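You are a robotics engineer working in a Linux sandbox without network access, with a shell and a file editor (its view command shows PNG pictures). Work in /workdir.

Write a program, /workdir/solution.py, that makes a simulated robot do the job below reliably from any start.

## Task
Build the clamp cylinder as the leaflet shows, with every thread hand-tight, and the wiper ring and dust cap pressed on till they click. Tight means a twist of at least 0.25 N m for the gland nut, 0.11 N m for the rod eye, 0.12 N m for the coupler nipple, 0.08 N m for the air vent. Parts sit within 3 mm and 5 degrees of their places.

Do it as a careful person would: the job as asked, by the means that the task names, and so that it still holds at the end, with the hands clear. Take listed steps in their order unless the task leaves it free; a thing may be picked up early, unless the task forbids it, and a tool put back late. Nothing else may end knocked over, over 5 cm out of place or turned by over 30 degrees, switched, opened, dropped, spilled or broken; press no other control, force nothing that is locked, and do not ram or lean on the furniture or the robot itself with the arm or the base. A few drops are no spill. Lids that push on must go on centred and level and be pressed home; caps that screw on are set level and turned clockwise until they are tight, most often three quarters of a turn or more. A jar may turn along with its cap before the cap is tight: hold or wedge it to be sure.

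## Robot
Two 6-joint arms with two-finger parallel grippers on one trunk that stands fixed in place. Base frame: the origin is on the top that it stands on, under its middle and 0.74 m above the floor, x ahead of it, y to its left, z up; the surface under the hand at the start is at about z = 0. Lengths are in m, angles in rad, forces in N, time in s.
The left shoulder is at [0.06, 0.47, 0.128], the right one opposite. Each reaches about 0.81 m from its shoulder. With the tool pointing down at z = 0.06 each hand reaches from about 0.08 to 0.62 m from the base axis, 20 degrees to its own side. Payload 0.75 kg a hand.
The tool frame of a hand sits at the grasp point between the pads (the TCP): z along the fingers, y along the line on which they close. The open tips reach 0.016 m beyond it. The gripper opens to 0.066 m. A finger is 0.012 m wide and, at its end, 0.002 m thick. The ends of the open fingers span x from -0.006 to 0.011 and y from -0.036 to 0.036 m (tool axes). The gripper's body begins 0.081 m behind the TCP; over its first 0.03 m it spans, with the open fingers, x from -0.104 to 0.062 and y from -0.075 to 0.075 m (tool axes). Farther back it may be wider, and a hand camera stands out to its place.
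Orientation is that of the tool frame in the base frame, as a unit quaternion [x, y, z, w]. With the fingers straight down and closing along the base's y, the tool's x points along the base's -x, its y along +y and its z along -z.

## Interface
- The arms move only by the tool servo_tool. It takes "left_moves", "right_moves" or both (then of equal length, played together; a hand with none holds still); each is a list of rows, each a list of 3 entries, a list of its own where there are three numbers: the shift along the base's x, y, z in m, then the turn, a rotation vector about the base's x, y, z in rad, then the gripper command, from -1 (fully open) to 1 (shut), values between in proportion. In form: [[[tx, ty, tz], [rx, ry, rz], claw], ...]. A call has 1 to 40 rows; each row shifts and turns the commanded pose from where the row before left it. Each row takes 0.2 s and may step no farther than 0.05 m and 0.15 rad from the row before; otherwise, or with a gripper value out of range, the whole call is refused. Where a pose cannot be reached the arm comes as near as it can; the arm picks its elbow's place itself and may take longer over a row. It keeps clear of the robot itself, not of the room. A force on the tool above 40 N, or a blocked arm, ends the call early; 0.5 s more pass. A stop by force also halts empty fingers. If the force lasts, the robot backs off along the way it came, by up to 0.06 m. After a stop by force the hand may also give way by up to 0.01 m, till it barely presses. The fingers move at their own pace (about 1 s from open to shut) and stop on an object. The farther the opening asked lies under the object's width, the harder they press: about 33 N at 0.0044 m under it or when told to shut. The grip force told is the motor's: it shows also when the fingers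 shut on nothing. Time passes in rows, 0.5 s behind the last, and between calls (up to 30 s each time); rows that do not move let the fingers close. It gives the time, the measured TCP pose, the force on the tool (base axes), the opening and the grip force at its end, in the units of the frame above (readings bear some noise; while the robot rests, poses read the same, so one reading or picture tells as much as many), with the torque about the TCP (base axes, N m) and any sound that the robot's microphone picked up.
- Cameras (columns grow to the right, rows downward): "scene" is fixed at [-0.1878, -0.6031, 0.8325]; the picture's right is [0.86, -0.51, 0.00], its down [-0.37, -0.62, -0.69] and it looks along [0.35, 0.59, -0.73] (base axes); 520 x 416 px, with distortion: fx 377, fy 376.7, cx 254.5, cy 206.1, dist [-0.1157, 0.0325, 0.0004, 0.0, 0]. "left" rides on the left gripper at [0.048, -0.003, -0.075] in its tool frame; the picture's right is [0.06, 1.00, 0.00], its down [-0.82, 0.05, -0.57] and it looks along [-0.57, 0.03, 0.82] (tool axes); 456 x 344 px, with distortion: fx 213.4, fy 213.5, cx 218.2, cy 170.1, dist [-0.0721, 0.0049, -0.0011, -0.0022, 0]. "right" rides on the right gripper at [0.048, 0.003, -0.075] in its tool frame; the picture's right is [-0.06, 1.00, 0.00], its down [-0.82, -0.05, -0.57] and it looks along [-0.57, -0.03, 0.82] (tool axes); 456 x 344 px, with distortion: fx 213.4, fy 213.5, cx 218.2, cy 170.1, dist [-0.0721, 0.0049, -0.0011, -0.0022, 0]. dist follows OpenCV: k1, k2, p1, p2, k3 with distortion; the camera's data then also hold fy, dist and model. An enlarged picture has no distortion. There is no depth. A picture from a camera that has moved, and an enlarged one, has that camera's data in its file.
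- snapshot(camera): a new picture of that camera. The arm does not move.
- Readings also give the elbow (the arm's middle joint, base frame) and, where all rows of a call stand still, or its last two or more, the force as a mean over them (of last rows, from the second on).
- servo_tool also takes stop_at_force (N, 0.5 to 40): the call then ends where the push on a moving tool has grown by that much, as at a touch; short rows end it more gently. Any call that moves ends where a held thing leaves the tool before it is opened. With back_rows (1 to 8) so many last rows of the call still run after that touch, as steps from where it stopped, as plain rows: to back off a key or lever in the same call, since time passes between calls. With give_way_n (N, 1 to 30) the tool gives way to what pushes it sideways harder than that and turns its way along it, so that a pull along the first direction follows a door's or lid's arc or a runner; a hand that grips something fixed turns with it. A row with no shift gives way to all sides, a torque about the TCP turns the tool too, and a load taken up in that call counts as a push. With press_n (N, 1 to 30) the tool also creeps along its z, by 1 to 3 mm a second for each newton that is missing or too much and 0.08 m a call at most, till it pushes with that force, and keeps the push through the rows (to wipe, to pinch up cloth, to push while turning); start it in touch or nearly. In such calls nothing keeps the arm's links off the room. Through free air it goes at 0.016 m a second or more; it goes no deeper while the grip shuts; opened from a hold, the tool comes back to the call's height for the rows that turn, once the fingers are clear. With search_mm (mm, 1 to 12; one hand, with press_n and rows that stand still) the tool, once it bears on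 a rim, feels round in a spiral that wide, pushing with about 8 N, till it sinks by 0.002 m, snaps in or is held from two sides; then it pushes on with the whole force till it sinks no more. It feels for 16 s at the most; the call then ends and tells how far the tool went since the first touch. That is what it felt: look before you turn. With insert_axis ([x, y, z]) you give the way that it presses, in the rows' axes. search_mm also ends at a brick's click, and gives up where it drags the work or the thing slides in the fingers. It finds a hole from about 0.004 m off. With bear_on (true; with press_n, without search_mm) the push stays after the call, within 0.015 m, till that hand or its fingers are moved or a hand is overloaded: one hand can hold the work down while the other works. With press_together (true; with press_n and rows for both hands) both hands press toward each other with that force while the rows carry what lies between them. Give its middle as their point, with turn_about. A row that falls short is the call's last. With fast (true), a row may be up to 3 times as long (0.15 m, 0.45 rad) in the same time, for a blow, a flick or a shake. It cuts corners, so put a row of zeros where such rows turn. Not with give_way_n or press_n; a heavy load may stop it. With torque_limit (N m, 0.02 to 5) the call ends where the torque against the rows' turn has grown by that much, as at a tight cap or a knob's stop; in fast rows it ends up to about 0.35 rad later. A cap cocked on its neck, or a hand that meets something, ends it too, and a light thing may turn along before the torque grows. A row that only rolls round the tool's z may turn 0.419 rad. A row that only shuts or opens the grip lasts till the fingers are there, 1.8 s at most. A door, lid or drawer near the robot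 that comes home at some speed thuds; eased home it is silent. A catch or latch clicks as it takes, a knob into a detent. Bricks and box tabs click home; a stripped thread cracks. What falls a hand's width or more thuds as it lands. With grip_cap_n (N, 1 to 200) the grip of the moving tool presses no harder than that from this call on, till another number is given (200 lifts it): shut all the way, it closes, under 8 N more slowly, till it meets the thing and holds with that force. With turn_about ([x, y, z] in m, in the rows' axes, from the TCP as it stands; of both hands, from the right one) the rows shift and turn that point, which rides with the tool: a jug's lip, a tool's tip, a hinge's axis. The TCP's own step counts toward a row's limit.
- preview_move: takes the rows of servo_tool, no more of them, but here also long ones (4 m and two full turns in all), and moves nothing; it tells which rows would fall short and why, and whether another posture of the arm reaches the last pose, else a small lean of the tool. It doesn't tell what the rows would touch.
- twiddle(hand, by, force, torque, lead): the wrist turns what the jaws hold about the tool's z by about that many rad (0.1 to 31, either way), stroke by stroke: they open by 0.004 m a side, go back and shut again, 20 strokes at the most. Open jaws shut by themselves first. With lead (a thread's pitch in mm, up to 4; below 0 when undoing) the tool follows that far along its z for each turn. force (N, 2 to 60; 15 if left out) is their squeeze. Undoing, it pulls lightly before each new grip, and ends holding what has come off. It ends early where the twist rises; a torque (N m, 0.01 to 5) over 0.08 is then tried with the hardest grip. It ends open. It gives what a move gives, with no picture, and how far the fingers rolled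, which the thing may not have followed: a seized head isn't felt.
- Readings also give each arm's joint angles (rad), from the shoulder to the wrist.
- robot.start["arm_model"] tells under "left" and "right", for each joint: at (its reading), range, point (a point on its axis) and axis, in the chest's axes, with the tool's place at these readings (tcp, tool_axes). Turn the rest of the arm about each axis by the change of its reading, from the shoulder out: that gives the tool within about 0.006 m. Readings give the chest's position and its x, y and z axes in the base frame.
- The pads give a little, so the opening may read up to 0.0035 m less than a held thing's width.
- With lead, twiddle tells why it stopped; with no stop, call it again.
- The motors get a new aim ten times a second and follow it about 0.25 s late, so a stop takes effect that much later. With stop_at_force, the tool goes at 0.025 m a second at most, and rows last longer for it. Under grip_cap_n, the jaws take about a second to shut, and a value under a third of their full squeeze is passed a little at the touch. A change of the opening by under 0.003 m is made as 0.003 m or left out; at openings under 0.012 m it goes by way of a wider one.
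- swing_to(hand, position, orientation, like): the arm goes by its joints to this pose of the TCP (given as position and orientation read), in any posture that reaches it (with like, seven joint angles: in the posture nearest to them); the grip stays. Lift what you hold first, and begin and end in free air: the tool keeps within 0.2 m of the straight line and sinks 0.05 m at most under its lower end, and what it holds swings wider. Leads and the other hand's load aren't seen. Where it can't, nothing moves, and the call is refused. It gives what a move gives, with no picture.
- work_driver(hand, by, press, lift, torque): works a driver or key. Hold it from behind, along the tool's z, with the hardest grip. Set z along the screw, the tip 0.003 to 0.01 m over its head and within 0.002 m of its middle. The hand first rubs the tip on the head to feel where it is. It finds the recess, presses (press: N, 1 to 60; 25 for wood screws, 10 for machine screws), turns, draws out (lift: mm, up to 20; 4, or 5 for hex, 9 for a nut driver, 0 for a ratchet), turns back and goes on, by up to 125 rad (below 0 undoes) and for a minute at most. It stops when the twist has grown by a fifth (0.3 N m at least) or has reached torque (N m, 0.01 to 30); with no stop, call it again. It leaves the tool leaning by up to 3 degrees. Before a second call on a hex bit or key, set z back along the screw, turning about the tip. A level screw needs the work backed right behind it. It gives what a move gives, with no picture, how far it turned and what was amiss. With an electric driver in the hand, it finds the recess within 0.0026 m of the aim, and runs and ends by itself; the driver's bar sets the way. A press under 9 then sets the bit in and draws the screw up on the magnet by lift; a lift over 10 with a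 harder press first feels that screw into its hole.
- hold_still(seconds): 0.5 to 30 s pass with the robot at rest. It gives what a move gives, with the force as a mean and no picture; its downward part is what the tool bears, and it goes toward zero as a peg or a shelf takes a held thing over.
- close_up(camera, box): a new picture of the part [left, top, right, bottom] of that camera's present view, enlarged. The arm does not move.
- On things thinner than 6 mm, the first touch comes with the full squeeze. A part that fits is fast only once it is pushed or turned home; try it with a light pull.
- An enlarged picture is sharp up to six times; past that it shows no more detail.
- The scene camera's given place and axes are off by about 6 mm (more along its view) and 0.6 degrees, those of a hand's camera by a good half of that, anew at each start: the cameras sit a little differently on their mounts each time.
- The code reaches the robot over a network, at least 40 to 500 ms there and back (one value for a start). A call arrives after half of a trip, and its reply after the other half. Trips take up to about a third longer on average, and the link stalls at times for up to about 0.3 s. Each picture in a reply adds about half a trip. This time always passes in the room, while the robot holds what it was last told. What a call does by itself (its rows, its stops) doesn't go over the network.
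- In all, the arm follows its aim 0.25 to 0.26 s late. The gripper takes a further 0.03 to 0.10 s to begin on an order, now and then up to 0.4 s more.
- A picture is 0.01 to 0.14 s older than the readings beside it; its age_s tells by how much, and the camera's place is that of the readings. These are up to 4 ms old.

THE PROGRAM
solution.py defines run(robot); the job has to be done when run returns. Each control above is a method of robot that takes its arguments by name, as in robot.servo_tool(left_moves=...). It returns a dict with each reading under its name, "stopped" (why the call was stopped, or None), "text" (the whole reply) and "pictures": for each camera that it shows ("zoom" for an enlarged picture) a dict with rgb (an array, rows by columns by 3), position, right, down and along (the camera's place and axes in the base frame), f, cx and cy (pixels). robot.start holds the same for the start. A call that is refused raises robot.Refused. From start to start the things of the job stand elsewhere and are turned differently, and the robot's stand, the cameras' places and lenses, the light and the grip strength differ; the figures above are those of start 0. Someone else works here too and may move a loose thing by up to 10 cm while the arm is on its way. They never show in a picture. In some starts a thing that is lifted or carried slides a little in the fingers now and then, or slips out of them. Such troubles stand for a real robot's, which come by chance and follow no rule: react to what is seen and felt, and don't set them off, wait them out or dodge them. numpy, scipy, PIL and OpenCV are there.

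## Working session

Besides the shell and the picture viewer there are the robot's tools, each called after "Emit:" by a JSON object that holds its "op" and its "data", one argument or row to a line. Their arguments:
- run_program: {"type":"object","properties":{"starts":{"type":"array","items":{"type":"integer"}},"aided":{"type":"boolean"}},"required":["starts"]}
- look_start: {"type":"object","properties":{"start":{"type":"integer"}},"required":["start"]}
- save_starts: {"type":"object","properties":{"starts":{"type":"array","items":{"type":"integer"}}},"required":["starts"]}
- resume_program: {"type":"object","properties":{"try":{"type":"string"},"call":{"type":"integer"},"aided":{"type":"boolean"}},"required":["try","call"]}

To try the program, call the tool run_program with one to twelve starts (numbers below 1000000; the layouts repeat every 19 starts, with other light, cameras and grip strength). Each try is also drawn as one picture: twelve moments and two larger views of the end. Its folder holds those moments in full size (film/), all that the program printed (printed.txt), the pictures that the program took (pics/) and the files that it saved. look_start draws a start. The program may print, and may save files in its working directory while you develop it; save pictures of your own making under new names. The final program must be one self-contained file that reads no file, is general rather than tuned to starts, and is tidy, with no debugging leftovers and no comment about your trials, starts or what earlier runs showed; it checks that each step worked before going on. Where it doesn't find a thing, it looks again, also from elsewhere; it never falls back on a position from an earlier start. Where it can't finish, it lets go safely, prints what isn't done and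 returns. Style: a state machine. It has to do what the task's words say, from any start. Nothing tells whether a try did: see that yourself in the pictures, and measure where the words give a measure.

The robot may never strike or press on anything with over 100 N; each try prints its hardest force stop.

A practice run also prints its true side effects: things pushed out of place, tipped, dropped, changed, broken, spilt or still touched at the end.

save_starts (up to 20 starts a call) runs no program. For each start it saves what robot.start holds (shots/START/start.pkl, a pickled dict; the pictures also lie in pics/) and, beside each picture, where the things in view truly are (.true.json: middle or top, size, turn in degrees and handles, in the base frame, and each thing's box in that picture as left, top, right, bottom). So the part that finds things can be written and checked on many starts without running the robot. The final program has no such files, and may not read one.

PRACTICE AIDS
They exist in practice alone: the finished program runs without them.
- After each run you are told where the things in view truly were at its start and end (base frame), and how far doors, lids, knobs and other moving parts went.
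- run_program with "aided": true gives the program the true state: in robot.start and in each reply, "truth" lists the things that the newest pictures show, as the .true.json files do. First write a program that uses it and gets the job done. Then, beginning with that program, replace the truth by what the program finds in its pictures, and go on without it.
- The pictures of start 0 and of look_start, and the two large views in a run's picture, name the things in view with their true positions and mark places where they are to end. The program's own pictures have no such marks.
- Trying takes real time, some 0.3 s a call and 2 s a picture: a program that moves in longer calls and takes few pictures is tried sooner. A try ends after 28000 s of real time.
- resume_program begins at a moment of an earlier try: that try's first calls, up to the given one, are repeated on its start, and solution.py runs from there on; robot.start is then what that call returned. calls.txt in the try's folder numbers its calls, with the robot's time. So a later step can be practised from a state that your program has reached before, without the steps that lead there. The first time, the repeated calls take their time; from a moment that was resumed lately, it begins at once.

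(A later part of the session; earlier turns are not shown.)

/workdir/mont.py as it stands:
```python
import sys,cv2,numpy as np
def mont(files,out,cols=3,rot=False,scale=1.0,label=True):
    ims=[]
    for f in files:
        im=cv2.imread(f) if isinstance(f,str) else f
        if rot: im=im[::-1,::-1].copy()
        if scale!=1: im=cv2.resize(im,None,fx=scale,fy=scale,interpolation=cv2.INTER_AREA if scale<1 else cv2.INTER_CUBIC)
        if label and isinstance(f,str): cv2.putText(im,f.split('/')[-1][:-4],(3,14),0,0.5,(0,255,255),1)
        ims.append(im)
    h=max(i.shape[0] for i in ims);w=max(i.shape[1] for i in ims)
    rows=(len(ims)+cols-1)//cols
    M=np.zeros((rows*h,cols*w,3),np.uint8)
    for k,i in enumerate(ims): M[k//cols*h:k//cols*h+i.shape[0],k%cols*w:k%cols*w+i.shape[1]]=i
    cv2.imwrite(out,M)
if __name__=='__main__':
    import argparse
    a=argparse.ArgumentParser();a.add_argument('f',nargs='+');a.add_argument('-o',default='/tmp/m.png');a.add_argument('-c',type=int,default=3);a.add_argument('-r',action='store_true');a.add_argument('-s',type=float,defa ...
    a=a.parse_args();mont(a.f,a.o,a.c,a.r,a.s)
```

```bash
cd /workdir/runs/070_start2018; n=$(grep -n 'FUMBLE rod seal' dbg.txt | cut -d: -f1); sed -n "$((n-2)),$((n+75))p" dbg.txt | cut -c1-190
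```

```text
   634 t1156 servo l 1  [ 52.1 206.1 202.7] F -0 -1 -3 Tz 0.08 roll 0.058 gap 36.1 0   
   635 t1158 servo l 2  [ 52.3 206.3 203.1] F 0 3 -2 Tz 0.07 roll 0.058 gap 0.0 24   
FUMBLE rod seal row 0 rel [186.7   0. ] True
!! TROUBLE insert fumbled
== recover rod seal call 635 t1158 [ 51.3 202.6 186.7] tilt 0.3
== let_go rod seal call 635 t1158 [ 51.3 202.6 186.7] tilt 0.3
   636 t1159 servo l 2  [ 52.3 206.5 203.1] F -1 2 -2 Tz 0.02 roll 0.058 gap 38.1 0   
   637 t1161 servo l 7  [ 52.2 204.5 240.7] F 0 1 -2 Tz -0.06 roll 0.058 gap 38.1 0   
== check rod seal call 637 t1161 [ 50.4 200.7 186.7] tilt 0.3
   zoom 638 cylinder body q1.10 e0.78 n298 [ 51.7 189.4  57.3] [ 0.2  0.1  0.8  1.1 -4.3  0.2]
   639 MOUNTED rod seal True e [0.58, 0.47, 0.46, 0.32] n [201, 104] [ -0.1  -0.  154.5] axis [   0.7   -2.9 1000. ] change [ -0.1  -0.  -32.3   7.4  -0.7   0.4] of 10
== regrip rod seal call 639 t1161 [ 50.5 200.9 154.5] tilt 0.2
   640 t1165 servo l 4  [ 52.1 203.9 204.2] F 1 -2 1 Tz 0.07 roll 0.047 gap 38.1 0   
   641 t1166 servo l 3  [ 52.2 203.9 184.4] F 1 0 2 Tz 0.02 roll 0.047 gap 38.1 0   
   642 t1167 servo l 2  [ 51.9 204.  174.6] F -1 -1 2 Tz -0.06 roll 0.047 gap 38.1 0   
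   643 t1168 servo l 1  [ 51.  204.5 170.6] F 1 -0 3 Tz -0.08 roll 0.051 gap 38.1 0   
     settled True [ 0.4 -0.2  4.7 -3.5  1.9  0.1] -> [-0.5  0.4  0.7  4.4  1.8  1. ] in 1
   644 t1169 servo l 2 {'grip_cap_n': 200} [ 51.6 204.4 170.1] F 1 -2 2 Tz -0.04 roll 0.051 gap 27.4 33   
   645 HELD rod seal True e [0.65, 0.41, 0.4, 0.35] n [113, 149] [ 1.2 -0.3 10.8] axis [ 320.5   -2.1 -947.2] change [  -1.    -0.3   -7.4   -0.3 -322.4   -0.7] of 16
== insert rod seal call 645 t1169 [ 50.2 199.8 161.9] tilt 18.4
     lower to 178.5 True [  0.9  -0.4 161.9]
     lower to 161.0 True [  0.9  -0.4 161.9]
   646 t1172 servo l 4  [ 52.4 202.4 163.5] F 1 5 11 Tz 0.05 roll 0.047 gap 25.5 33   
   647 t1173 servo l 4  [ 52.3 202.4 151.6] F 2 2 17 Tz 0.04 roll 0.047 gap 23.0 33   
!! TROUBLE insert the rod seal has slipped from the fingers
== recover rod seal call 647 t1173 [ 51.  201.2 142.5] tilt 0.2
== let_go rod seal call 647 t1173 [ 51.  201.2 142.5] tilt 0.2
   648 t1174 servo l 2  [ 51.8 200.9 145.8] F 0 1 1 Tz 0.02 roll 0.044 gap 37.8 0   
   649 t1176 servo l 7  [ 51.2 200.6 177.7] F -0 0 -4 Tz 0.01 roll 0.044 gap 37.8 0   
== check rod seal call 649 t1176 [ 50.5 200.7 142.5] tilt 0.2
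   650 t1178 servo l 8  [ 50.5 205.3 194.5] F 1 -3 2 Tz -0.05 roll 0.054 gap 37.8 0   
   zoom 651 cylinder body q1.04 e0.70 n282 [ 51.8 189.5  56.8] [ 0.1  0.2  0.3  0.4 -4.2 -0.3]
   653 MOUNTED rod seal True e [0.59, 0.54, 0.52, 0.45] n [134, 101] [  0.1   0.5 159.8] axis [  -3.4    3.9 1000. ] change [ 0.1  0.5 17.3 -6.9 -5.9 -0.4] of 13
== regrip rod seal call 653 t1178 [ 51.2 200.8 159.8] tilt 0.3
   654 t1182 servo l 5  [ 50.9 204.  211.6] F -1 -1 2 Tz 0.02 roll 0.059 gap 37.8 0   
   655 t1184 servo l 3  [ 52.6 203.5 190.8] F -1 0 2 Tz 0.05 roll 0.052 gap 37.8 0   
   656 t1184 servo l 2  [ 53.5 204.6 179.8] F -0 -1 2 Tz 0.04 roll 0.049 gap 37.8 0   
   657 t1185 servo l 1  [ 53.6 203.8 174.9] F 0 -1 1 Tz 0.01 roll 0.049 gap 37.8 0   
   658 t1186 servo l 1  [ 52.6 204.5 174.3] F 0 -5 1 Tz -0.04 roll 0.049 gap 37.8 0   
     settled True [ 1.3  0.6  4.7 -1.8 -1.   0.6] -> [ 0.5  0.5 -0.9  0.4  2.3  0.7] in 2
   659 t1187 servo l 2 {'grip_cap_n': 200} [ 52.3 204.4 174.3] F 0 1 -0 Tz 0.0 roll 0.049 gap 28.3 33   
   660 HELD rod seal True e [0.69, 0.45, 0.42, 0.41] n [151, 155] [ 0.5 -0.1 16.7] axis [ 311.9   21.4 -949.9] change [  -1.7   -0.1   -0.4   15.  -315.7   33.3] of 14
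== insert rod seal call 660 t1187 [ 51.1 199.2 160.2] tilt 18.3
     lower to 178.5 True [  1.7   0.3 160.2]
     lower to 161.0 True [  1.7   0.3 160.2]
   661 t1190 servo l 4  [ 52.5 200.1 172.8] F 2 6 18 Tz -0.01 roll 0.068 gap 28.0 34   
   662 t1191 servo l 4  [ 53.5 200.8 156.9] F 2 2 19 Tz 0.05 roll 0.065 gap 23.2 33   
!! TROUBLE insert the rod seal has slipped from the fingers
== recover rod seal call 662 t1191 [ 52.7 200.9 142. ] tilt 0.9
== let_go rod seal call 662 t1191 [ 52.7 200.9 142. ] tilt 0.9
   663 t1192 servo l 2  [ 51.2 200.4 149.4] F 0 0 1 Tz 0.08 roll 0.063 gap 38.4 0   
   664 t1194 servo l 7  [ 50.7 200.6 181.2] F -0 -0 -3 Tz 0.06 roll 0.061 gap 38.4 0   
== check rod seal call 664 t1194 [ 50.6 200.8 142. ] tilt 0.9
   665 t1197 servo l 8  [ 51.6 204.9 195.4] F 0 -2 2 Tz 0.01 roll 0.021 gap 38.4 0   
   zoom 666 cylinder body q1.06 e0.71 n268 [ 51.6 189.2  56.9] [-0.1 -0.3  0.4  0.6 -4.1  0.9]
   669 MOUNTED rod seal True e [0.59, 0.54, 0.53, 0.53] n [130, 103] [ -0.1   0.4 163.3] axis [-79.2 348.6 933.9] change [  -0.1    0.4   21.2 -367.5  -81.8   63.9] of 27
== regrip rod seal call 669 t1197 [ 50.9 200.6 163.3] tilt 20.9
   670 t1202 servo l 5  [ 51.2 203.4 215.4] F -0 -1 1 Tz -0.05 roll 0.068 gap 38.4 0   
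   671 t1203 servo l 3  [ 52.3 202.7 192. ] F -1 -1 2 Tz 0.06 roll 0.063 gap 38.4 0   
   672 t1204 servo l 2  [ 52.2 204.1 183.6] F 0 -0 3 Tz -0.1 roll 0.063 gap 38.4 0   
   673 t1205 servo l 1  [ 51.6 203.5 179. ] F 1 -1 2 Tz -0.07 roll 0.065 gap 38.4 0   
     settled True [ 0.3  0.3  5.   1.6 -0.1 -1.3] -> [-0.4 -0.4  0.3  0.1 -0.3 -2. ] in 1
   674 t1206 servo l 2 {'grip_cap_n': 200} [ 50.6 203.2 180.9] F -1 1 8 Tz -0.02 roll 0.065 gap 20.2 33   
!! TROUBLE regrip the fingers did not close on the rod seal
== recover rod seal call 674 t1206 [ 50.9 200.6 163.3] tilt 20.9
   675 t1207 servo l 2  [ 49.2 203.4 180.5] F -1 0 1 Tz 0.04 roll 0.065 gap 36.1 0   
   676 t1209 servo l 6  [ 51.1 204.4 206.3] F -1 0 -2 Tz -0.05 roll 0.059 gap 36.1 0   
== check rod seal call 676 t1209 [ 50.9 200.6 163.3] tilt 20.9
   zoom 677 cylinder body q1.13 e0.82 n258 [ 51.2 189.3  56.8] [-0.4  0.2  0.3  1.8 -3.6 -0.9]
   678 MOUNTED rod seal True e [0.51, 0.49, 0.48, 0.47] n [170, 124] [ -0.1   0.7 161.6] axis [  -2.7   -5.2 1000. ] change [ -0.1   0.3  -1.7 362.6  74.6 -20.5] of 11
== regrip rod seal call 678 t1209 [ 51.  200.8 161.6] tilt 0.3
   679 t1212 servo l 2  [ 51.8 202.7 193.4] F 0 0 1 Tz -0.09 roll 0.065 gap 36.1 0   
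   680 t1213 servo l 2  [ 52.7 203.9 182.6] F 0 -1 2 Tz -0.01 roll 0.066 gap 36.1 0   
   681 t1214 servo l 1  [ 52.6 204.8 176.7] F -1 -0 2 Tz 0.05 roll 0.066 gap 36.1 0   
     settled True [ 0.7 -0.2  5.7  1.5 -4.7  0.7] -> [ 0.5  0.7 -0.3  0.4 -3.1  1.4] in 1
   682 t1215 servo l 2 {'grip_cap_n': 200} [ 52.4 204.6 176.3] F 0 -1 2 Tz -0.01 roll 0.066 gap 27.7 33   
   683 HELD rod seal True e [0.52, 0.47, 0.43, 0.41] n [152, 143] [ 0.4  0.3 18.3] axis [ 298.8   -3.1 -954.3] change [  -1.6    0.3    1.    -0.4 -299.5   -0.8] of 14
== insert rod seal call 683 t1215 [ 51.7 199.3 160.6] tilt 17.3
```

```bash
cd /workdir; cat src/70_plan.py; ls runs/070_start2018/ck_*seal*
```

```text
# ---------------------------------------------------------------- planning

YAWS = np.arange(24) * PI / 12
LEANS = (-0.6, -0.3, 0, 0.3)


def stands(pose):
    return pose[2, 2] > 0.9


class Grasp:
    """A way for an arm to take a part at some pose.

    The hand has a yaw and a lean, and leans back by turn before it sets the part down.
    It holds the part at its waist or middle, or off that along the part's axis.
    """

    def __init__(self, arm, part, pose, yaw, lean=0.0, turn=0.0, off=0.0):
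        self.arm, self.part, self.pose = arm, part, pose
        self.yaw, self.lean, self.turn, self.off = yaw, lean, turn, off
        rotation = pointing(yaw, lean)
        sideways = abs(rotation[:, 1] @ pose[:3, 2]) < 0.5
        at_waist = stands(pose) or part.flats and sideways
        middle = carry(pose, Z * off + (Z * part.waist if at_waist and not off else part.centre))
        aside = 0.7 * MM if part.torque and stands(pose) else 2.5 * MM
        tool = frame(middle - rotation @ [aside, 0, TIP - part.depth], rotation)
        self.tool = raised(tool, max(0, 1.5 * MM - carry(tool, FINGER_SKINS[0])[:, 2].min()))
        self.local = inverse(self.tool) @ pose
        top = carry(pose, part.points)[:, 2].max()
        self.rise = max(40 * MM, top + TIP + 8 * MM - self.tool[2, 3])
        self.width = 2 * np.abs(part.between_pads(self.local)).max()
        self.gap, self.ease = OPEN, -np.inf


def holding(local, yaw, lean, axis):
    """The hand's rotation, near some yaw and lean, that puts the held part's axis along axis."""
    rotation = pointing(yaw, lean)
    return aligning(rotation @ local[:3, 2], axis) @ rotation


class Planner:
    """Chooses arms, grasps and stopovers on the table."""

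    def __init__(self, world):
        self.world = world
        self.failed = []        # poses of the hand at which something went wrong
        self.carried = []       # the parts that have been moved without being turned

    def obstacles(self, without):
        return self.world.bodies(without) + [WALLS]

    def ease(self, arm, tool, heights, gap, obstacles):
        """How easily the hand passes some heights above a pose: at best 1, and -inf if it can't."""
        postures = [arm.solve(raised(tool, height)) for height in heights]
        if any(q is None for q in postures) or np.ptp(postures, axis=0).max() > 1:
            return -np.inf
        points, room = hand_skin(gap), 2 * carry(tool, PALM_SKIN)[:, 2].min()
        for q in postures:
            room = min(room, arm.room(q, points, obstacles))
            if room < 0:
                return -np.inf
        failures = sum(norm(difference(tool, old) * [9, 9, 9, 1, 1, 1]) < 0.5 for old in self.failed)
        return min(room / 0.008 - 0.5, 0.9 + room / 0.3) - max(map(arm.strain, postures)) - 0.5 * failures

    def grasp(self, arm, part, pose, leans=(0,), turn=0.0):
        """The easiest grasp of a part at some pose that is square to it."""
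        if abs(pose[2, 2]) < 0.9:
            yaws = heading(-pose[:3, 2]) + np.arange(1 if turn else 4) * PI / 2
        elif part.flats:
            yaws = heading(pose[:3, 0]) + np.arange(part.flats) * 2 * PI / part.flats
        else:
            yaws = YAWS
        return self.easiest([Grasp(arm, part, pose, yaw, lean, turn) for yaw in yaws for lean in leans])

    def easiest(self, grasps, spares=(20 * MM, 10 * MM)):
        """The easiest of some grasps of a part, with the opening that it needs."""
        part = grasps[0].part
        obstacles = self.obstacles([part])
        for grasp in grasps:
            if grasp.width > 60 * MM or grasp.arm.solve(grasp.tool) is None \
                    or clearance(carry(grasp.tool, PALM_SKIN), [(part.shape, grasp.pose)]) < 2 * MM:
                continue
            for spare in spares:
                gap = min(grasp.width + spare, OPEN)
                ease = self.ease(grasp.arm, grasp.tool, np.linspace(0, grasp.rise, 3), gap, obstacles)
                ease -= 30 * (20 * MM - spare)
                if ease > grasp.ease:
                    grasp.ease, grasp.gap = ease, gap
                if ease > 0.6:
                    break
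            grasp.ease -= 0.4 * abs(grasp.lean) * (not grasp.turn) + 0.5 * abs(grasp.local[1, 2])
        return max(grasps, key=lambda grasp: grasp.ease)

    def turning(self, arm, part, pose):
        return self.grasp(arm, part, pose, [0.87], PI / 2)

    # mounting

    def assembly(self):
        base = self.world.base
        return [base] + [part for part in self.world.parts if part.parent is base]

    def over_port(self, part, local, yaw, height):
        """The tool's pose that holds a part upright, its foot at some height on its way."""
        rotation = holding(local, yaw, 0, Z)
        foot = carry(self.world.base.pose, part.port + Z * height)
        return frame(foot - rotation @ local[:3, 3], rotation)

    def mounting(self, arm, part, local):
        """The ease and the yaw of the best way down; a thread starts where the hand can turn far."""
        obstacles, options = self.obstacles(self.assembly()), []
        heights = np.linspace(0, part.rims[0] + 10 * MM - part.entry, 3)
        for yaw in YAWS:
            tool = self.over_port(part, local, yaw, part.entry)
            ease = self.ease(arm, tool, heights, part.width, obstacles)
            if part.torque and ease > -np.inf:
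                ease += 0.15 * (self.free_roll(arm, arm.solve(tool), 1) - 5)
            options.append((ease, yaw))
        return max(options)

    def seated(self, arm, part, turning=False):
        """The grasp of a part in its place that is nearest at hand, or that can turn it farthest.

        A hexagon is taken off its flats only where there is little room to turn.
        """
        obstacles, place, options = self.obstacles(self.assembly()), part.pose[:3, 3], []
        place = place + Z * part.sinks * max(0, BARREL_TOP + MM + part.depth - part.waist - place[2])
        for step in range(0, 24, 12 if part.flats == 2 else 1):
            yaw = heading(part.pose[:3, 0]) + YAWS[step]
            grasp = Grasp(arm, part, frame(place, rot(Z * yaw)), yaw)
            q = arm.solve(grasp.tool)
            if q is not None and arm.room(q, hand_skin(part.width + 16 * MM), obstacles) > 0:
                merit = 0 if turning else -1.2 * abs(q[5] - arm.q[5])
                if turning or part.flats == 6:
                    merit += self.free_roll(arm, q, 1) * (0.6 if step * part.flats % 24 else 1)
                options.append((merit, yaw, grasp))
        if not options:
            raise Trouble(f"the {part} is out of reach in its place")
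        return max(options)[2]

    def free_roll(self, arm, q, way):
        """How far the hand can turn from a posture, clockwise (1) or back (-1)."""
        obstacles, points, tool = self.obstacles(self.assembly()), hand_skin(OPEN), arm.tool_at(q)
        limit, angle = (2.8 if way > 0 else 2.95) - way * q[5], 0.1
        while angle < limit + 0.05:
            spare = clearance(carry(tool @ spin(way * angle), points), obstacles, 0.06) - 5 * MM
            if spare < 0:
                break
            angle += max(0.05, spare / 0.125)
        return max(0, min(angle - 0.05, limit))

    # stopovers

    def free_cells(self, part, arms):
        """Places on the table with room around them that suit the arms, the best first."""
        cells = grid(np.arange(-0.01, 0.5, 0.015), np.arange(-0.5, 0.5, 0.015), [0.01])
        room = gaps(cells, self.obstacles([part])) - part.size[:2].max() / 2
        merit = np.minimum(room, 0.06) - 0.04 * norm(cells - part.middle, axis=1)
        merit -= 0.3 * np.maximum(0.13 - cells[:, 0], 0)        # the table's edge is behind
        for arm in arms:
            reach = norm((cells - arm.shoulder)[:, :2], axis=1)
            merit -= 0.2 * np.maximum(abs(reach - 0.34) - 0.07, 0) + (reach > 0.57)
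        merit[room < 12 * MM] = -1
        while merit.max() > -0.5:
            cell = cells[merit.argmax()]
            merit[norm(cells - cell, axis=1) < 0.04] = -1
            yield cell

    def laying(self, grasp, local, cell, yaw):
        """The tool's pose that sets a part down at a cell."""
        part, lean, was = grasp.part, grasp.lean - grasp.turn, angle_between(grasp.pose[:3, 2], Z)
        if grasp.turn:      # a squat part need not be quite upright
            tilt = PI / 2 if was > 2.7 else 0.15 * (part.size[2] < part.size[0])
            level = -rot(Z * yaw) @ X
        else:               # as it was, or at a better tilt near that
            tilt = min(abs(part.tilts), key=lambda tilt: max(abs(tilt - was), 0.24))
            level = unit(pointing(yaw, lean) @ local[:3, 2] * [1, 1, 0])
        tool = frame(rotation=holding(local, yaw, lean, np.cos(tilt) * Z + np.sin(tilt) * level))
        shift = cell - carry(tool @ local, part.centre)
        shift[2] = -carry(tool @ local, part.points)[:, 2].min()
        return frame(shift) @ tool

    def outlook(self, part, pose, fitters):
        """How near a part at some pose is to being mounted; each stopover costs 1."""
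        if stands(pose):
            return max([-2] + [min(self.grasp(arm, part, pose).ease, ease) for arm, ease in fitters.items()])
        return max(self.turning(arm, part, pose).ease - (1 if arm in fitters else 1.3)
                   for arm in self.world.arms) - (pose[2, 2] < -0.9)

    def stopover(self, grasp, local, fitters):
        """The merit, cell and hand's yaw of the best place to set a part down for another grasp."""
        arm, part = grasp.arm, grasp.part
        obstacles, best = self.obstacles([part]), (-np.inf, None, None)
        lists = [self.free_cells(part, {arm, other}) for other in self.world.arms
                 if other in fitters or other is arm]
        cells = (cell for pair in itertools.zip_longest(*lists) for cell in pair if cell is not None)
        for count, cell in enumerate(itertools.islice(cells, 16)):
            options = []
            for yaw in YAWS[::2]:
                tool = self.laying(grasp, local, cell, yaw)
                ease = self.ease(arm, tool, (0, 0.02, 0.05), grasp.width + 16 * MM, obstacles)
                if ease > -np.inf and clearance(carry(tool @ local, part.points), obstacles) > 10 * MM:
                    options.append((ease, yaw, tool @ local))
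            options.sort(key=lambda option: -option[0])
            for ease, yaw, laid in options[:1] if options and stands(options[0][2]) else options:
                merit = 0.5 * ease + self.outlook(part, laid, fitters) - 0.02 * count
                if merit > best[0]:
                    best = merit, cell, yaw
            if best[0] > 1.2 - 0.1 * count:
                break
        return best

    def fitters(self, part):
        """The arms that can mount a part, and how easily."""
        local = Grasp(None, part, np.eye(4), 0).local
        eases = {arm: self.mounting(arm, part, local)[0] for arm in self.world.arms}
        return {arm: ease for arm, ease in eases.items() if ease > max(eases.values()) - 0.5}

    def plan(self, part):
        """The next grasp for a part, if there is any, and whether it is the one that mounts it."""
        fitters, pose, options = self.fitters(part), part.pose, [(-np.inf, None, False)]
        if not fitters:
            raise Trouble(f"no arm can reach the place of the {part}")
        for arm in fitters if stands(pose) else []:
            grasp = self.grasp(arm, part, pose)
            options.append((1.5 * min(grasp.ease, fitters[arm]) + 1, grasp, True))
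        for turn, arm in itertools.product([False] if stands(pose) else [True, False], self.world.arms):
            if max(option[0] for option in options) > 1.2 - (not turn and not stands(pose)):
                break
            grasp = self.turning(arm, part, pose) if turn else self.grasp(arm, part, pose, LEANS)
            if grasp.ease > -np.inf:
                merit = self.stopover(grasp, grasp.local, fitters)[0] + grasp.ease - 1
                options.append((merit - (0 if turn else 0.5 * self.carried.count(part)), grasp, False))
        _, grasp, mounts = max(options, key=lambda option: option[0])
        return grasp or self.freeing(part), mounts

    def freeing(self, part):
        """A grasp for a cornered part: askew or by an end, or else of a loose part beside it."""
        pose, arms = part.pose, self.world.arms
        offs = np.array([0, -0.33, 0.33] if abs(pose[2, 2]) < 0.9 else [0]) * part.size[2]
        ways = grid(heading(pose[:3, 2]) + YAWS, (-0.6, -0.3, 0, 0.4, 0.8), [0], offs)
        grasp = self.easiest([Grasp(arm, part, pose, *way) for arm in arms for way in ways], [8 * MM])
        near = [other for other in self.world.parts if other.spot and other not in [part, *self.carried]
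                and norm((other.middle - part.middle)[:2]) < 45 * MM + other.size.max()]
        for other in near if grasp.ease < -0.5 else []:
            options = [self.grasp(arm, other, other.pose, LEANS) for arm in arms]
            grasp = max([grasp] + options, key=lambda grasp: grasp.ease)
        return grasp if grasp.ease > -np.inf else None
runs/070_start2018/ck_0617_choose_seal.pkl
runs/070_start2018/ck_0626_approach_seal.pkl
```

```bash
cd /workdir/runs/070_start2018; n=$(grep -n '== pick air vent' dbg.txt | cut -d: -f1 | head -1); grep -v 'settled\|zoom' dbg.txt | awk '/== pick air vent/{f=1} f' | grep -v ' servo .*gap \(66\|3[0-9]\)' | head -120 | cut -c1-150 | grep -n '==\|!!\|HELD\|MOUNT\|FUMB\|lower\|press_n'
```

```text
1:== pick air vent call 63 t109 [250.7 -77.6   8.5] tilt 90.0
9:   73 HELD air vent True e [0.73] n [150] [-6.7  0.1 23.5] axis [ 647.3   -1.4 -762.2] change [-0.4  0.2 -0.1 -3.8 -8.2 -1.9] of 1
10:== stop_over air vent call 73 t132 [250.5 -74.9  48.5] tilt 90.5
12:== set_down air vent call 74 t139 [201.2  83.7  33. ] tilt 0.9
13:   75 HELD air vent True e [0.74] n [149] [-6.8  0.1 23.6] axis [ 649.3   -1.6 -760.5] change [-0.1  0.   0.2 -2.1 -2.6  2.2] of 1
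19:== choose air vent call 83 t147 [199.6  84.6   0. ] tilt 0.0
21:== pick air vent call 83 t147 [199.6  84.6   0. ] tilt 0.0
24:   95 HELD air vent True e [0.72] n [113] [-1.4  0.4 27.1] axis [  20.9   -8.6 -999.7] change [ -0.7   0.4   0.   -6.5 -17.    6.1] of 1
25:== approach air vent call 95 t161 [198.6  84.9  37.6] tilt 0.7
27:   97 HELD air vent True e [0.68] n [117] [-1.4  0.5 27.1] axis [  17.1  -10.2 -999.8] change [ 0.1  0.1 -0.  -1.6  3.9 -0.9] of 1
28:== insert air vent call 98 t169 [ 41.2 245.1 102.9] tilt 0.5
30:     lower to 92.0 True [-0.3  0.5 91.7]
35:FUMBLE air vent row 0 rel [92.1 12.3] False
37:     lower to 84.0 False [-0.2 -0.9 91.9]
38:   105 t190 servo l 6 {'press_n': 10, 'search_mm': 4} [ 42.6 261.5 116.6] F -11 4 15 Tz 0.06 roll 2.676 gap 12.3 34  the left tool went since the firs
40:!! TROUBLE insert the air vent catches on its way
41:== recover air vent call 106 t191 [ 42.2 256.1  91.9] tilt 2.0
44:== approach air vent call 108 t193 [ 41.4 256.3 111.2] tilt 2.1
46:   110 HELD air vent True e [0.67, 0.48, 0.24, 0.16] n [90, 102] [-1.9  0.4 35.3] axis [  63.6   -7.2 -998. ] change [ -0.6  -0.1   8.2   3.1 -46.6  -
47:!! TROUBLE approach the air vent has slid in the fingers
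48:== recover air vent call 110 t195 [ 40.4 247.2  94.1] tilt 2.6
51:== stop_over air vent call 112 t198 [ 39.9 247.7 111.8] tilt 2.8
53:== set_down air vent call 113 t206 [171.1 113.8  29.6] tilt 0.3
54:   114 HELD air vent True e [0.62, 0.55, 0.33, 0.23] n [89, 100] [-1.9  0.3 35.1] axis [  64.8   -7.  -997.9] change [ 0.1 -0.  -0.2 -0.1 -1.1  4.1] o
60:== choose air vent call 122 t214 [169.2 115.1   0. ] tilt 0.0
62:== pick air vent call 122 t214 [169.2 115.1   0. ] tilt 0.0
65:   131 HELD air vent True e [0.7] n [119] [ 0.9  0.2 26.5] axis [  21.6    7.5 -999.7] change [  0.9   0.2  -0.3   6.9 -18.5  -3.6] of 1
66:== approach air vent call 131 t225 [169.4 117.   35.7] tilt 0.8
68:   133 HELD air vent True e [0.58, 0.57, 0.55, 0.38] n [120, 126] [ 0.9  0.1 26.7] axis [  14.1   10.7 -999.8] change [ 0.  -0.1  0.2  3.2  7.5 -2.1] 
69:== insert air vent call 134 t233 [ 41.2 245.4 102.6] tilt 0.4
71:     lower to 92.0 True [-0.6 -1.8 90.7]
77:     lower to 84.0 False [ 2.5 -0.4 87.2]
78:   141 t257 servo l 6 {'press_n': 10, 'search_mm': 4} [ 42.5 253.  111.4] F -3 1 10 Tz -0.07 roll 2.946 gap 15.7 33  the left tool went since the firs
80:!! TROUBLE insert the air vent catches on its way
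81:== recover air vent call 142 t258 [ 40.8 245.9  87.3] tilt 0.5
84:== approach air vent call 144 t261 [ 40.5 246.4 106.8] tilt 0.7
86:   146 HELD air vent True e [0.57, 0.37, 0.37, 0.26] n [112, 126] [-0.5  0.1 27.2] axis [  50.3    3.7 -998.7] change [ -1.3   0.1   0.5  -7.5 -36.3  
87:== insert air vent call 147 t262 [ 41.  247.9 101.8] tilt 1.6
90:     lower to 92.0 True [ 0.2  0.  91.8]
95:     lower to 84.0 True [ 2.3 -0.5 84.8]
96:     lower to 84.0 True [ 2.3 -0.5 84.8]
97:== fasten air vent call 153 t269 [ 40.5 245.   84.8] tilt 0.5
98:== screw air vent call 153 t269 [ 40.5 245.   84.8] tilt 0.5
99:   154 t280 servo l 40 {'press_n': 3, 'torque_limit': 0.12} [ 40.1 257.5 108.8] F -2 2 5 Tz 0.08 roll -2.531 gap 15.7 33   
100:   155 t280 servo l 1 {'press_n': 3, 'torque_limit': 0.12} [ 40.2 257.7 108.8] F -1 2 6 Tz 0.08 roll -2.672 gap 15.7 33   
102:== let_go air vent call 156 t282 [ 39.  252.4  84.1] tilt 3.3
103:== check air vent call 158 t286 [ 40.7 247.4  84.1] tilt 3.3
104:   162 MOUNTED air vent False e [0.35, 0.33, 0.32, 0.31] n [151, 153] [-60.    0.   84.1] axis [ 25.1  50.8 998.4] change [0. 0. 0. 0. 0. 0.] of 128
105:!! TROUBLE check the air vent is not in its place
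106:== recover air vent call 162 t289 
107:== choose air vent call 164 t301 
108:!! TROUBLE choose the air vent is nowhere to be seen
109:== recover air vent call 220 t438 [ 42.5 255.8  84. ] tilt 0.0
112:== check air vent call 222 t442 [ 42.5 255.8  84. ] tilt 0.0
114:   227 MOUNTED air vent True e [0.54, 0.38, 0.25, 0.21] n [152, 151] [-61.2   0.7  85.7] axis [327.  211.3 921.1] change [  -1.2    0.7    1.7 -168.2 
115:== regrip air vent call 227 t451 [ 43.1 257.2  85.7] tilt 22.9
```

```bash
cd /workdir/runs/070_start2018; awk '/== insert air vent call 134/{f=1} /call 162/{f=0} f' dbg.txt | cut -c1-260; awk '/== regrip air vent call 227/{f=1} /== choose coupler/{f=0} f' dbg.txt | grep '==\|MOUNT\|press_n' | cut -c1-200 | head -40; cat /workdir/src/40_arm.py
```

```text
== insert air vent call 134 t233 [ 41.2 245.4 102.6] tilt 0.4
   135 t236 servo l 3  [ 40.4 255.  114.8] F 0 -1 2 Tz -0.11 roll 2.983 gap 15.7 33   
     lower to 92.0 True [-0.6 -1.8 90.7]
   136 t236 servo l 1  [ 41.5 256.  115.6] F -1 -0 -3 Tz 0.04 roll 2.979 gap 15.7 33   
   137 t237 servo l 1  [ 42.8 254.7 116.4] F -0 4 -1 Tz 0.06 roll 2.974 gap 15.7 33   
     settled True [-1.8  0.4 -1.3 -0.   0.7  1.5] -> [ 0.6  0.1  0.4 -4.3 -1.1  0.9] in 2
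   138 t238 servo l 3  [ 42.4 254.  112.1] F -0 1 9 Tz 0.01 roll 2.969 gap 15.7 33   
   139 t240 servo l 2  [ 42.3 253.1 111.7] F 2 4 18 Tz -0.03 roll 2.969 gap 15.7 33   
   140 t240 servo l 1  [ 42.3 252.6 111.3] F 1 5 22 Tz -0.08 roll 2.969 gap 15.7 33   
     lower to 84.0 False [ 2.5 -0.4 87.2]
   141 t257 servo l 6 {'press_n': 10, 'search_mm': 4} [ 42.5 253.  111.4] F -3 1 10 Tz -0.07 roll 2.946 gap 15.7 33  the left tool went since the first touch: [0.0004, 0.0006, 0.0] {'the left tool went since the first touch': [0.0004, 0.0006, 0.0]}
   142 t258 servo l 8 {'stop_at_force': 1} [ 42.5 253.2 111.4] F 1 1 4 Tz -0.1 roll 2.948 gap 15.7 33 stopped in row 3 (left hand): the force on the tool changed by as much as was asked; the commanded pose now lies on the row's line, as far along as the tool g
!! TROUBLE insert the air vent catches on its way
== recover air vent call 142 t258 [ 40.8 245.9  87.3] tilt 0.5
   143 t259 servo l 1  [ 42.5 253.7 116.1] F -0 -0 -3 Tz -0.03 roll 2.948 gap 15.7 33   
   144 t261 servo l 4  [ 42.3 253.3 130.9] F 0 0 -4 Tz -0.03 roll 2.948 gap 15.7 33   
== approach air vent call 144 t261 [ 40.5 246.4 106.8] tilt 0.7
   145 t262 servo l 1  [ 42.4 254.2 126.2] F 1 -4 0 Tz -0.06 roll 2.967 gap 15.7 33   
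   146 HELD air vent True e [0.57, 0.37, 0.37, 0.26] n [112, 126] [-0.5  0.1 27.2] axis [  50.3    3.7 -998.7] change [ -1.3   0.1   0.5  -7.5 -36.3  17.4] of 7
== insert air vent call 147 t262 [ 41.  247.9 101.8] tilt 1.6
   148 t264 servo l 3  [ 42.3 254.4 117.9] F 0 -4 0 Tz -0.06 roll 2.974 gap 15.7 33   
   149 t265 servo l 1  [ 42.2 254.4 116. ] F -1 -1 2 Tz 0.05 roll 2.981 gap 15.7 33   
     lower to 92.0 True [ 0.2  0.  91.8]
     settled True [ 0.1 -0.1 -0.2 -4.2  0.6  6.9] -> [ 0.1 -0.1 -0.2 -4.2  0.6  6.9] in 0
   150 t266 servo l 2  [ 42.5 255.3 111. ] F 1 4 16 Tz -0.02 roll 2.981 gap 15.7 33   
   151 t267 servo l 1  [ 42.3 254.2 110.6] F 1 8 19 Tz 0.04 roll 2.981 gap 15.7 33   
   152 t268 servo l 1  [ 42.1 252.8 109.7] F 1 5 19 Tz 0.04 roll 2.976 gap 16.0 33   
   153 t269 servo l 1  [ 42.  252.5 109.2] F 1 4 20 Tz -0.05 roll 2.965 gap 16.0 33   
     lower to 84.0 True [ 2.3 -0.5 84.8]
     lower to 84.0 True [ 2.3 -0.5 84.8]
== fasten air vent call 153 t269 [ 40.5 245.   84.8] tilt 0.5
== screw air vent call 153 t269 [ 40.5 245.   84.8] tilt 0.5
   154 t280 servo l 40 {'press_n': 3, 'torque_limit': 0.12} [ 40.1 257.5 108.8] F -2 2 5 Tz 0.08 roll -2.531 gap 15.7 33   
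   155 t280 servo l 1 {'press_n': 3, 'torque_limit': 0.12} [ 40.2 257.7 108.8] F -1 2 6 Tz 0.08 roll -2.672 gap 15.7 33   
   156 t282 servo l 8 {'stop_at_force': 1} [ 41.1 259.2 108.6] F 1 -1 2 Tz -0.03 roll -2.672 gap 15.7 33 stopped in row 4 (left hand): the force on the tool changed by as much as was asked; the commanded pose now lies on the row's line, as far along as the too
== let_go air vent call 156 t282 [ 39.  252.4  84.1] tilt 3.3
   157 t284 servo l 2  [ 40.8 259.7 108.6] F -0 1 -0 Tz 0.05 roll -2.672 gap 32.8 0   
   158 t286 servo l 7  [ 40.7 260.4 142.8] F -1 0 -4 Tz 0.01 roll -2.672 gap 32.8 0   
== check air vent call 158 t286 [ 40.7 247.4  84.1] tilt 3.3
   159 t289 servo l 14  [ 41.8 257.9 145.6] F 0 0 -0 Tz -0.08 roll 2.576 gap 32.8 0   
   zoom 160 cylinder body q1.06 e0.79 n214 [ 51.9 185.   56.9] [  0.7   8.4   0.4   0.8  -4.6 -21.1]
   162 MOUNTED air vent False e [0.35, 0.33, 0.32, 0.31] n [151, 153] [-60.    0.   84.1] axis [ 25.1  50.8 998.4] change [0. 0. 0. 0. 0. 0.] of 128
!! TROUBLE check the air vent is not in its place
== regrip air vent call 227 t451 [ 43.1 257.2  85.7] tilt 22.9
== fasten air vent call 232 t460 [ 38.4 260.8  85.6] tilt 22.9
== screw air vent call 232 t460 [ 38.4 260.8  85.6] tilt 22.9
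   233 t474 servo l 38 {'press_n': 3, 'torque_limit': 0.12} [ 42.8 264.2 108.7] F -1 4 6 Tz 0.04 roll -2.644 gap 15.7 33   
== let_go air vent call 234 t475 [ 36.2 254.9  84.3] tilt 23.3
== check air vent call 236 t479 [ 42.5 255.9  84.3] tilt 23.3
   239 MOUNTED air vent True e [0.7] n [151] [-60.1  -0.4  83. ] axis [  4.6 -10.  999.9] change [ -0.1  -0.4  -1.3 415.6  17.2 -31.8] of 1
== regrip air vent call 239 t482 [ 42.2 256.1  83. ] tilt 0.6
== fasten air vent call 243 t488 [ 42.5 255.8  83. ] tilt 0.6
== screw air vent call 243 t488 [ 42.5 255.8  83. ] tilt 0.6
== let_go air vent call 244 t496 [ 42.7 257.1  82.4] tilt 0.6
== check air vent call 246 t499 [ 42.6 256.   82.4] tilt 0.6
   249 MOUNTED air vent True e [0.7] n [149] [-60.2  -0.3  82.1] axis [  4.6  -9.6 999.9] change [-0.2 -0.3 -0.3  7.1 -6.1 -6.9] of 1
== regrip air vent call 249 t503 [ 42.6 257.3  82.1] tilt 0.6
== fasten air vent call 253 t508 [ 43.  257.   82.1] tilt 0.6
== screw air vent call 253 t508 [ 43.  257.   82.1] tilt 0.6
== let_go air vent call 254 t520 [ 42.6 257.4  81.7] tilt 0.7
== check air vent call 256 t523 [ 43.  257.1  81.7] tilt 0.7
   259 MOUNTED air vent True e [0.69] n [151] [-60.1  -0.2  81. ] axis [   4.5   -8.9 1000. ] change [-0.1 -0.2 -0.7 13.  -6.1 -6.2] of 1
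== regrip air vent call 259 t527 [ 42.6 257.7  81. ] tilt 0.6
== fasten air vent call 263 t532 [ 43.  257.5  81. ] tilt 0.6
== screw air vent call 263 t532 [ 43.  257.5  81. ] tilt 0.6
== let_go air vent call 266 t553 [ 43.  258.1  80.5] tilt 0.8
== check air vent call 268 t556 [ 42.8 257.7  80.5] tilt 0.8
   271 MOUNTED air vent True e [0.71] n [149] [-60.1  -0.3  80.2] axis [  4.6  -9.5 999.9] change [-0.1 -0.3 -0.3  6.5 -9.3  3.1] of 1
== regrip air vent call 271 t560 [ 43.  258.3  80.2] tilt 0.6
== fasten air vent call 275 t565 [ 43.3 258.1  80.2] tilt 0.6
== screw air vent call 275 t565 [ 43.3 258.1  80.2] tilt 0.6
== align air vent call 285 t594 [ 43.2 258.4  79.5] tilt 0.7
== let_go air vent call 285 t594 [ 43.2 258.4  79.5] tilt 0.7
== check air vent call 287 t597 [ 43.4 258.3  79.5] tilt 0.7
   289 MOUNTED air vent True e [0.78] n [153] [-60.   -0.4  79.9] axis [   3.1    2.5 1000. ] change [-0.  -0.4  0.4  2.2 -7.5 21.3] of 1
# ---------------------------------------------------------------- the arms

OPEN = 66 * MM
TIP = 16 * MM                   # how far the finger tips reach beyond the tool's origin
WRIST_FRICTION = 0.1            # the part of a twist reading that never reaches the fingers
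FAST, SLOW = 35 * MM, 8 * MM    # ways per row


class Trouble(Exception):
    """A step did not work; the state machine decides what follows."""


class Arm:
    """One arm: its kinematics, its calibration and its moves.

    Joint vectors are in the motors' terms, mirrored for the left arm so that
    both arms are alike.  Poses are the true ones as far as calibrated.
    """

    JOINTS = [0, 1, 3, 4, 5, 6]
    AXES = np.array([Z, Y, Y, Z, Y, Z])
    DEAD_BAND = np.array([3.2, 5.5, 5, 0.5, 0.5, 2]) * 1e-3

    def __init__(self, link, side):
        self.link, self.side = link, side
        start = link.last
        model = start["arm_model"][side]
        points = np.array(model["point"])[self.JOINTS] + start["chest position"]
        axes = np.array(model["axis"])[self.JOINTS]
        angles = np.array(model["at"])[self.JOINTS]
        self.signs = np.where(self.AXES[:, 2] > 0, np.sign(axes[0, 2]), 1)
        self.limits = np.sort(np.array(model["range"])[self.JOINTS].T * self.signs, axis=0)
        self.shoulder = points[1]
        turns = self.turns(angles * self.signs)
        tool = frame(np.add(model["tcp"], start["chest position"]), turns[5])
        self.upper = turns[1].T @ (points[2] - points[1]) * [1, 0, 1]
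        self.fore = norm(points[4] - points[2])
        self.flange = frame(Z * norm(tool[:3, 3] - points[4]))
        self.offsets = np.zeros(6)
        self.lens = start["pictures"][side]
        self.given_mount = inverse(tool) @ camera_pose(self.lens)
        self.mount = self.given_mount
        self.slack = np.zeros(6)
        self.claw = -1.0
        self.table_colour = np.array([0.43, -0.18])

    # kinematics

    def turns(self, q):
        return list(itertools.accumulate(map(rot, self.AXES * q[:, None]), np.matmul))

    def chain(self, q):
        """The tool's pose, and a point and the axis of each joint."""
        turns = self.turns(q)
        elbow = self.shoulder + turns[1] @ self.upper
        wrist = elbow + turns[2][:, 2] * self.fore
        points = np.array([self.shoulder] * 2 + [elbow] + [wrist] * 3)
        axes = np.einsum("ijk,ik->ij", turns, self.AXES)
        return frame(wrist, turns[5]) @ self.flange, points, axes

    def tool_at(self, q):
        return self.chain(q + self.offsets)[0]

    def solve(self, pose, spare=0.06):
        """The joints for a pose, elbow up and wrist bent down, or None."""
        wrist = pose @ inverse(self.flange)
        arm = wrist[:3, 3] - self.shoulder
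        upper, span = norm(self.upper), norm(arm)
        bend = (span ** 2 - upper ** 2 - self.fore ** 2) / (2 * upper * self.fore)
        if abs(bend) > 0.985:
            return None
        bend, crook = np.arccos(bend), np.arctan2(self.upper[0], self.upper[2])
        lean = np.arccos(arm[2] / span) - np.arcsin(self.fore * np.sin(bend) / span)
        q = np.array([heading(arm), lean - crook, bend + crook, 0, 0, 0])
        rest = rot(Y * -(q[1] + q[2])) @ rot(Z * -q[0]) @ wrist[:3, :3]
        q[3:] = heading(rest[:2, 2]), np.arccos(rest[2, 2]), np.arctan2(rest[2, 1], -rest[2, 0])
        q = wrap(q - self.offsets)
        inside = (q > self.limits[0] + spare) & (q < self.limits[1] - spare)
        return q if inside.all() and q[4] > 0.25 else None

    def aloft(self, waist, radius, yaw=0.0, tilt=0.0):
        """A posture with the fingers above all that stands on the table."""
        place = self.shoulder * [1, 1, 0] + [radius * np.cos(waist), radius * np.sin(waist), 0.31]
        return self.solve(frame(place, pointing(waist + yaw, tilt)), 0.15)

    def rising(self, q, height, radius=1.0, room=lambda q: 1.0):
        """Postures that lift the hand straight up.  If need be it leans, draws in or dodges for room."""
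        path = [q]
        while len(path) < 40:
            pose = self.tool_at(path[-1])
            inward = (self.shoulder - pose[:3, 3]) * [1, 1, 0]
            lift, across = min(15 * MM, height - pose[2, 3]), np.cross(Z, unit(inward))
            if lift < MM and norm(inward) < radius:
                break
            up, draw, side = np.c_[[Z * lift, unit(inward) * 15 * MM, across * 15 * MM], np.zeros((3, 3))]
            steps = [up, up + np.r_[0, 0, 0, across * 0.06], up + draw, draw, up + side, up - side, up - draw]
            options = [self.solve(nudged(pose, step), np.r_[[0.03] * 5, -1])
                       for step in (steps if lift >= MM else [draw])]
            options = [np.clip(q, *(self.limits * 0.99)) for q in options
                       if q is not None and abs(q - path[-1]).max() < 0.5
                       and self.bend(q) > min(0.35, self.bend(path[-1]) - 0.001)]
            if not options:
                break
            enough = min(12 * MM, room(path[-1]) - 0.3 * MM)
            path.append(options[0] if room(options[0]) > enough else
                        max(options, key=lambda q: min(room(q), enough)))
        return path

    def room(self, q, points, obstacles):
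        """How much room the links and some points that ride with the tool have, up to 3 cm."""
        tool, joints, _ = self.chain(q + self.offsets)
        crook = self.shoulder + self.turns(q)[1] @ (self.upper * [0.33, 0, 1])
        links = clearance(np.vstack([crook, np.linspace(joints[2], joints[3], 8)]), obstacles, 0.07)
        # The robot will not take the middle of its hand nearer to the arm's foot than this.
        middle = carry(self.chain(q)[0], points[abs(points[:, 0]) < 36 * MM])
        guarded = clearance(middle, [(KEEP_OUT, frame(self.shoulder * [1, 1, 0]))])
        return min(clearance(carry(tool, points), obstacles), links - 0.04, guarded)

    def bend(self, q):
        """How far the elbow is from straight."""
        return q[2] + self.offsets[2] - np.arctan2(self.upper[0], self.upper[2])

    def strain(self, q):
        """How awkward a posture is: about 0 at ease and 1 near the arm's limits."""
        return (2 * max(0, 0.8 - self.bend(q)) + 2 * max(0, 0.7 - q[4]) + 2 * max(0, q[4] - 1.85)
                + 0.15 * abs(q[3]) + 0.08 * abs(q[5]))

    # readings

    def read(self, name):
        return self.link.last[f"{self.side}_{name}"]

    @property
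    def q(self):
        """The joint readings, refined by the finer position reading."""
        q = np.array(self.read("joint angles"))[self.JOINTS] * self.signs
        tool, points, axes = self.chain(q)
        jacobian = np.cross(axes, tool[:3, 3] - points).T
        miss = self.read("position") - tool[:3, 3]
        return q + jacobian.T @ np.linalg.solve(jacobian @ jacobian.T + 0.03 * np.eye(3), miss)

    def q_of(self, picture):
        """The joints at which a picture of the hand's camera was taken."""
        q, goal = self.q, camera_pose(picture) @ inverse(self.given_mount)
        for _ in range(2):
            tool, points, axes = self.chain(q)
            jacobian = np.c_[np.cross(axes, tool[:3, 3] - points), axes].T
            q = q + np.linalg.lstsq(jacobian, difference(goal, tool), rcond=1e-3)[0]
        return q

    @property
    def tool(self):
        return self.tool_at(self.q)

    pose = tool

    @property
    def gap(self):
        return self.read("finger_gap")

    @property
    def twist(self):
        """The torque with which the hand turns a thing clockwise."""
        return self.read("ft_torque")[2]

    def bodies(self, q):
        """The hand and both links as bodies."""
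        tool, points, _ = self.chain(q + self.offsets)
        found = [(PALM, tool)] + [(shape, tool @ pose) for shape, pose in fingers(self.gap)]
        for a, b in (points[1:3], points[2:4]):
            found.append((LINK, frame(a, aligning(Z, b - a))))
        return found

    # moves

    def send(self, rows, **options):
        """Plays rows of shift and turn; tells why the arm stopped, if it did."""
        for first in range(0, len(rows), 40):
            moves = [[list(row[:3]), list(row[3:]), self.claw] for row in rows[first:first + 40]]
            reply = self.link.call("servo_tool", **{f"{self.side}_moves": moves}, **options)
            if reply["stopped"]:
                self.slack = np.zeros(6)
                return reply["stopped"]
        return None

    def command(self, q):
        """The commanded pose that holds the soft joints at q against weight and friction."""
        tool, points, axes = self.chain(q)
        hand, ahead = carry(tool, -0.11 * Z), np.cross(axes[1], Z)
        sag = np.zeros(6)
        sag[1] = (0.030 * (hand - points[1]) + 0.043 * (points[2] - points[1])) @ ahead
        sag[2] = 0.032 * (hand - points[2]) @ ahead
        return self.chain(q - sag + self.slack * self.DEAD_BAND)[0]

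    def follow(self, path, **options):
        """Goes through joint vectors."""
        poses = [self.command(path[0])]
        for before, q in zip(path, path[1:]):
            self.slack = np.where(abs(q - before) > 3e-4, np.sign(q - before), self.slack)
            poses.append(self.command(q))
        stop = self.send([difference(b, a) for a, b in zip(poses, poses[1:])], **options)
        if not stop:
            crept = np.clip(self.slack - (self.q - path[-1]) / self.DEAD_BAND, -1, 1)
            self.slack = np.where(np.ptp(path, axis=0) < 3e-3, crept, self.slack)
        return stop

    def paced(self, corners, pace):
        """A joint path through the corners, in rows that ease in and out."""
        fine = np.vstack([np.linspace(a, b, 1 + int(20 * abs(b - a).max()), endpoint=False)
                          for a, b in zip(corners, corners[1:])] + [corners[-1]])
        poses = [self.chain(q)[0] for q in fine]
        steps = np.array([difference(b, a) for a, b in zip(poses, poses[1:])])
        rows = np.max([norm(steps[:, :3], axis=1) / pace, norm(steps[:, 3:], axis=1) / 0.12,
                       abs(np.diff(fine, axis=0)).max(1) / 0.15], axis=0)
        done = np.r_[0, np.cumsum(rows + 1e-9)]
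        count = int(done[-1]) + 1 + 2 * (done[-1] > 1)
        speed = np.minimum(1, np.minimum(np.arange(count) + 1, count - np.arange(count)) / 2)
        marks = np.r_[0, np.cumsum(speed)] / speed.sum() * done[-1]
        return np.array([np.interp(marks, done, column) for column in fine.T]).T

    def line(self, goal, pace=SLOW, **options):
        """Moves the tool straight to a pose."""
        start = self.tool
        step = difference(goal, start)
        count = int(max(norm(step[:3]) / pace, norm(step[3:]) / 0.1)) + 1
        path = [self.solve(nudged(start, step * (k + 1) / count), 0) for k in range(count)]
        if any(q is None for q in path):
            raise Trouble(f"out of the {self.side} arm's reach")
        return self.follow([self.q] + path, **options)

    def correct(self, goal):
        """One short step to a pose, which leaves alone the joints that are nearly right."""
        q, aim = self.q, self.solve(goal, 0)
        if aim is None:
            raise Trouble(f"out of the {self.side} arm's reach")
        return self.follow(self.paced([q, np.where(abs(aim - q) < 7e-4, q, aim)], 20 * MM))

    def settle(self, goal, aside=0.7 * MM, height=2 * MM, ahead=0.02):
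        """Corrects the tool until a point ahead of it is near its goal; tells if it came close."""
        lead, pushed = frame(Z * ahead), np.zeros(3)
        for _ in range(8):
            miss = difference(goal @ lead, self.tool @ lead)
            if norm(miss[:2]) < aside and abs(miss[2]) < height and norm(miss[3:]) < 0.02:
                return True
            pushed += miss[:3]
            if norm(pushed) > 20 * MM:
                break
            self.correct(goal)
        return norm(difference(goal @ lead, self.tool @ lead)[:3]) < aside + 2.5 * MM

    def lift(self, height):
        """Lifts the hand, twice if it has been weighing on something."""
        goal = self.tool[2, 3] + height
        for _ in range(2):
            path = self.rising(self.q, goal)
            stop = self.follow(self.paced(path + path[-1:], SLOW))
            if stop or self.tool[2, 3] > goal - 9 * MM:
                break
        return stop

    def roll(self, angle, step, sink=0.0, **options):
        """Turns the hand about its axis, clockwise from above, while it sinks."""
        q = self.q
        end = self.solve(raised(self.tool, -sink), -1) if sink else None
        end = np.r_[(q if end is None else end)[:5], q[5] + angle]
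        return self.follow(np.linspace(q, end, 2 + int(abs(angle) / step)), **options)

    def press(self, force, **options):
        return self.send(np.zeros((6, 6)), press_n=force, **options)

    def relax(self):
        """Takes the push off the tool, which stays where it is."""
        self.send([np.r_[Z * MM, 0, 0, 0]] * 8, stop_at_force=1)

    def aim_gap(self, gap):
        """Sets the opening that the fingers take on during the next move."""
        self.claw = float(np.clip(1 - 2 * gap / OPEN, -1, 1))

    def set_gap(self, gap, **options):
        """Moves the fingers.  That shakes the joints, so no pull is left on them first."""
        q, before = self.q, self.gap
        pulling, self.slack = self.command(q), np.zeros(6)
        self.aim_gap(gap)
        self.send([difference(self.command(q), pulling), np.zeros(6)], **options)
        while abs(self.gap - gap) > 4 * MM and abs(self.gap - before) > MM and self.read("grip_force") < 8:
            before = self.gap
            self.send(np.zeros((1, 6)))


class Link:
    """The robot, with its latest readings and whether a click was heard."""

    def __init__(self, robot):
        self.robot, self.last, self.clicked = robot, dict(robot.start), False

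    def call(self, control, **arguments):
        try:
            reply = getattr(self.robot, control)(**arguments)
        except self.robot.Refused as refusal:
            raise Trouble(f"refused: {refusal}") from None
        self.last.update(reply)
        self.clicked |= any(sound in str(reply.get("heard")) for sound in ("snap", "click"))
        return reply


def camera_pose(picture):
    axes = np.transpose([picture["right"], picture["down"], picture["along"]])
    return frame(picture["position"], Rotation.from_matrix(axes).as_matrix())
```

```bash
cd /workdir/runs/070_start2018; python3 /workdir/mont.py v_0133* v_0134* v_0146* v_0162* v_0227* $(ls v_02[3-9]*mounted_air* | head -3) -c 4 -s 0.8 -o /tmp/a.png
```

```text
[ WARN:0@0.018] global loadsave.cpp:275 findDecoder imread_('v_0134*'): can't open/read file: check file path/integrity
Traceback (most recent call last):
  File "/workdir/mont.py", line 18, in <module>
    a=a.parse_args();mont(a.f,a.o,a.c,a.r,a.s)
                     ~~~~^^^^^^^^^^^^^^^^^^^^^
  File "/workdir/mont.py", line 7, in mont
    if scale!=1: im=cv2.resize(im,None,fx=scale,fy=scale,interpolation=cv2.INTER_AREA if scale<1 else cv2.INTER_CUBIC)
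                    ~~~~~~~~~~^^^^^^^^^^^^^^^^^^^^^^^^^^^^^^^^^^^^^^^^^^^^^^^^^^^^^^^^^^^^^^^^^^^^^^^^^^^^^^^^^^^^^^^^
cv2.error: OpenCV(4.12.0) /io/opencv/modules/imgproc/src/resize.cpp:4208: error: (-215:Assertion failed) !ssize.empty() in function 'resize'
```

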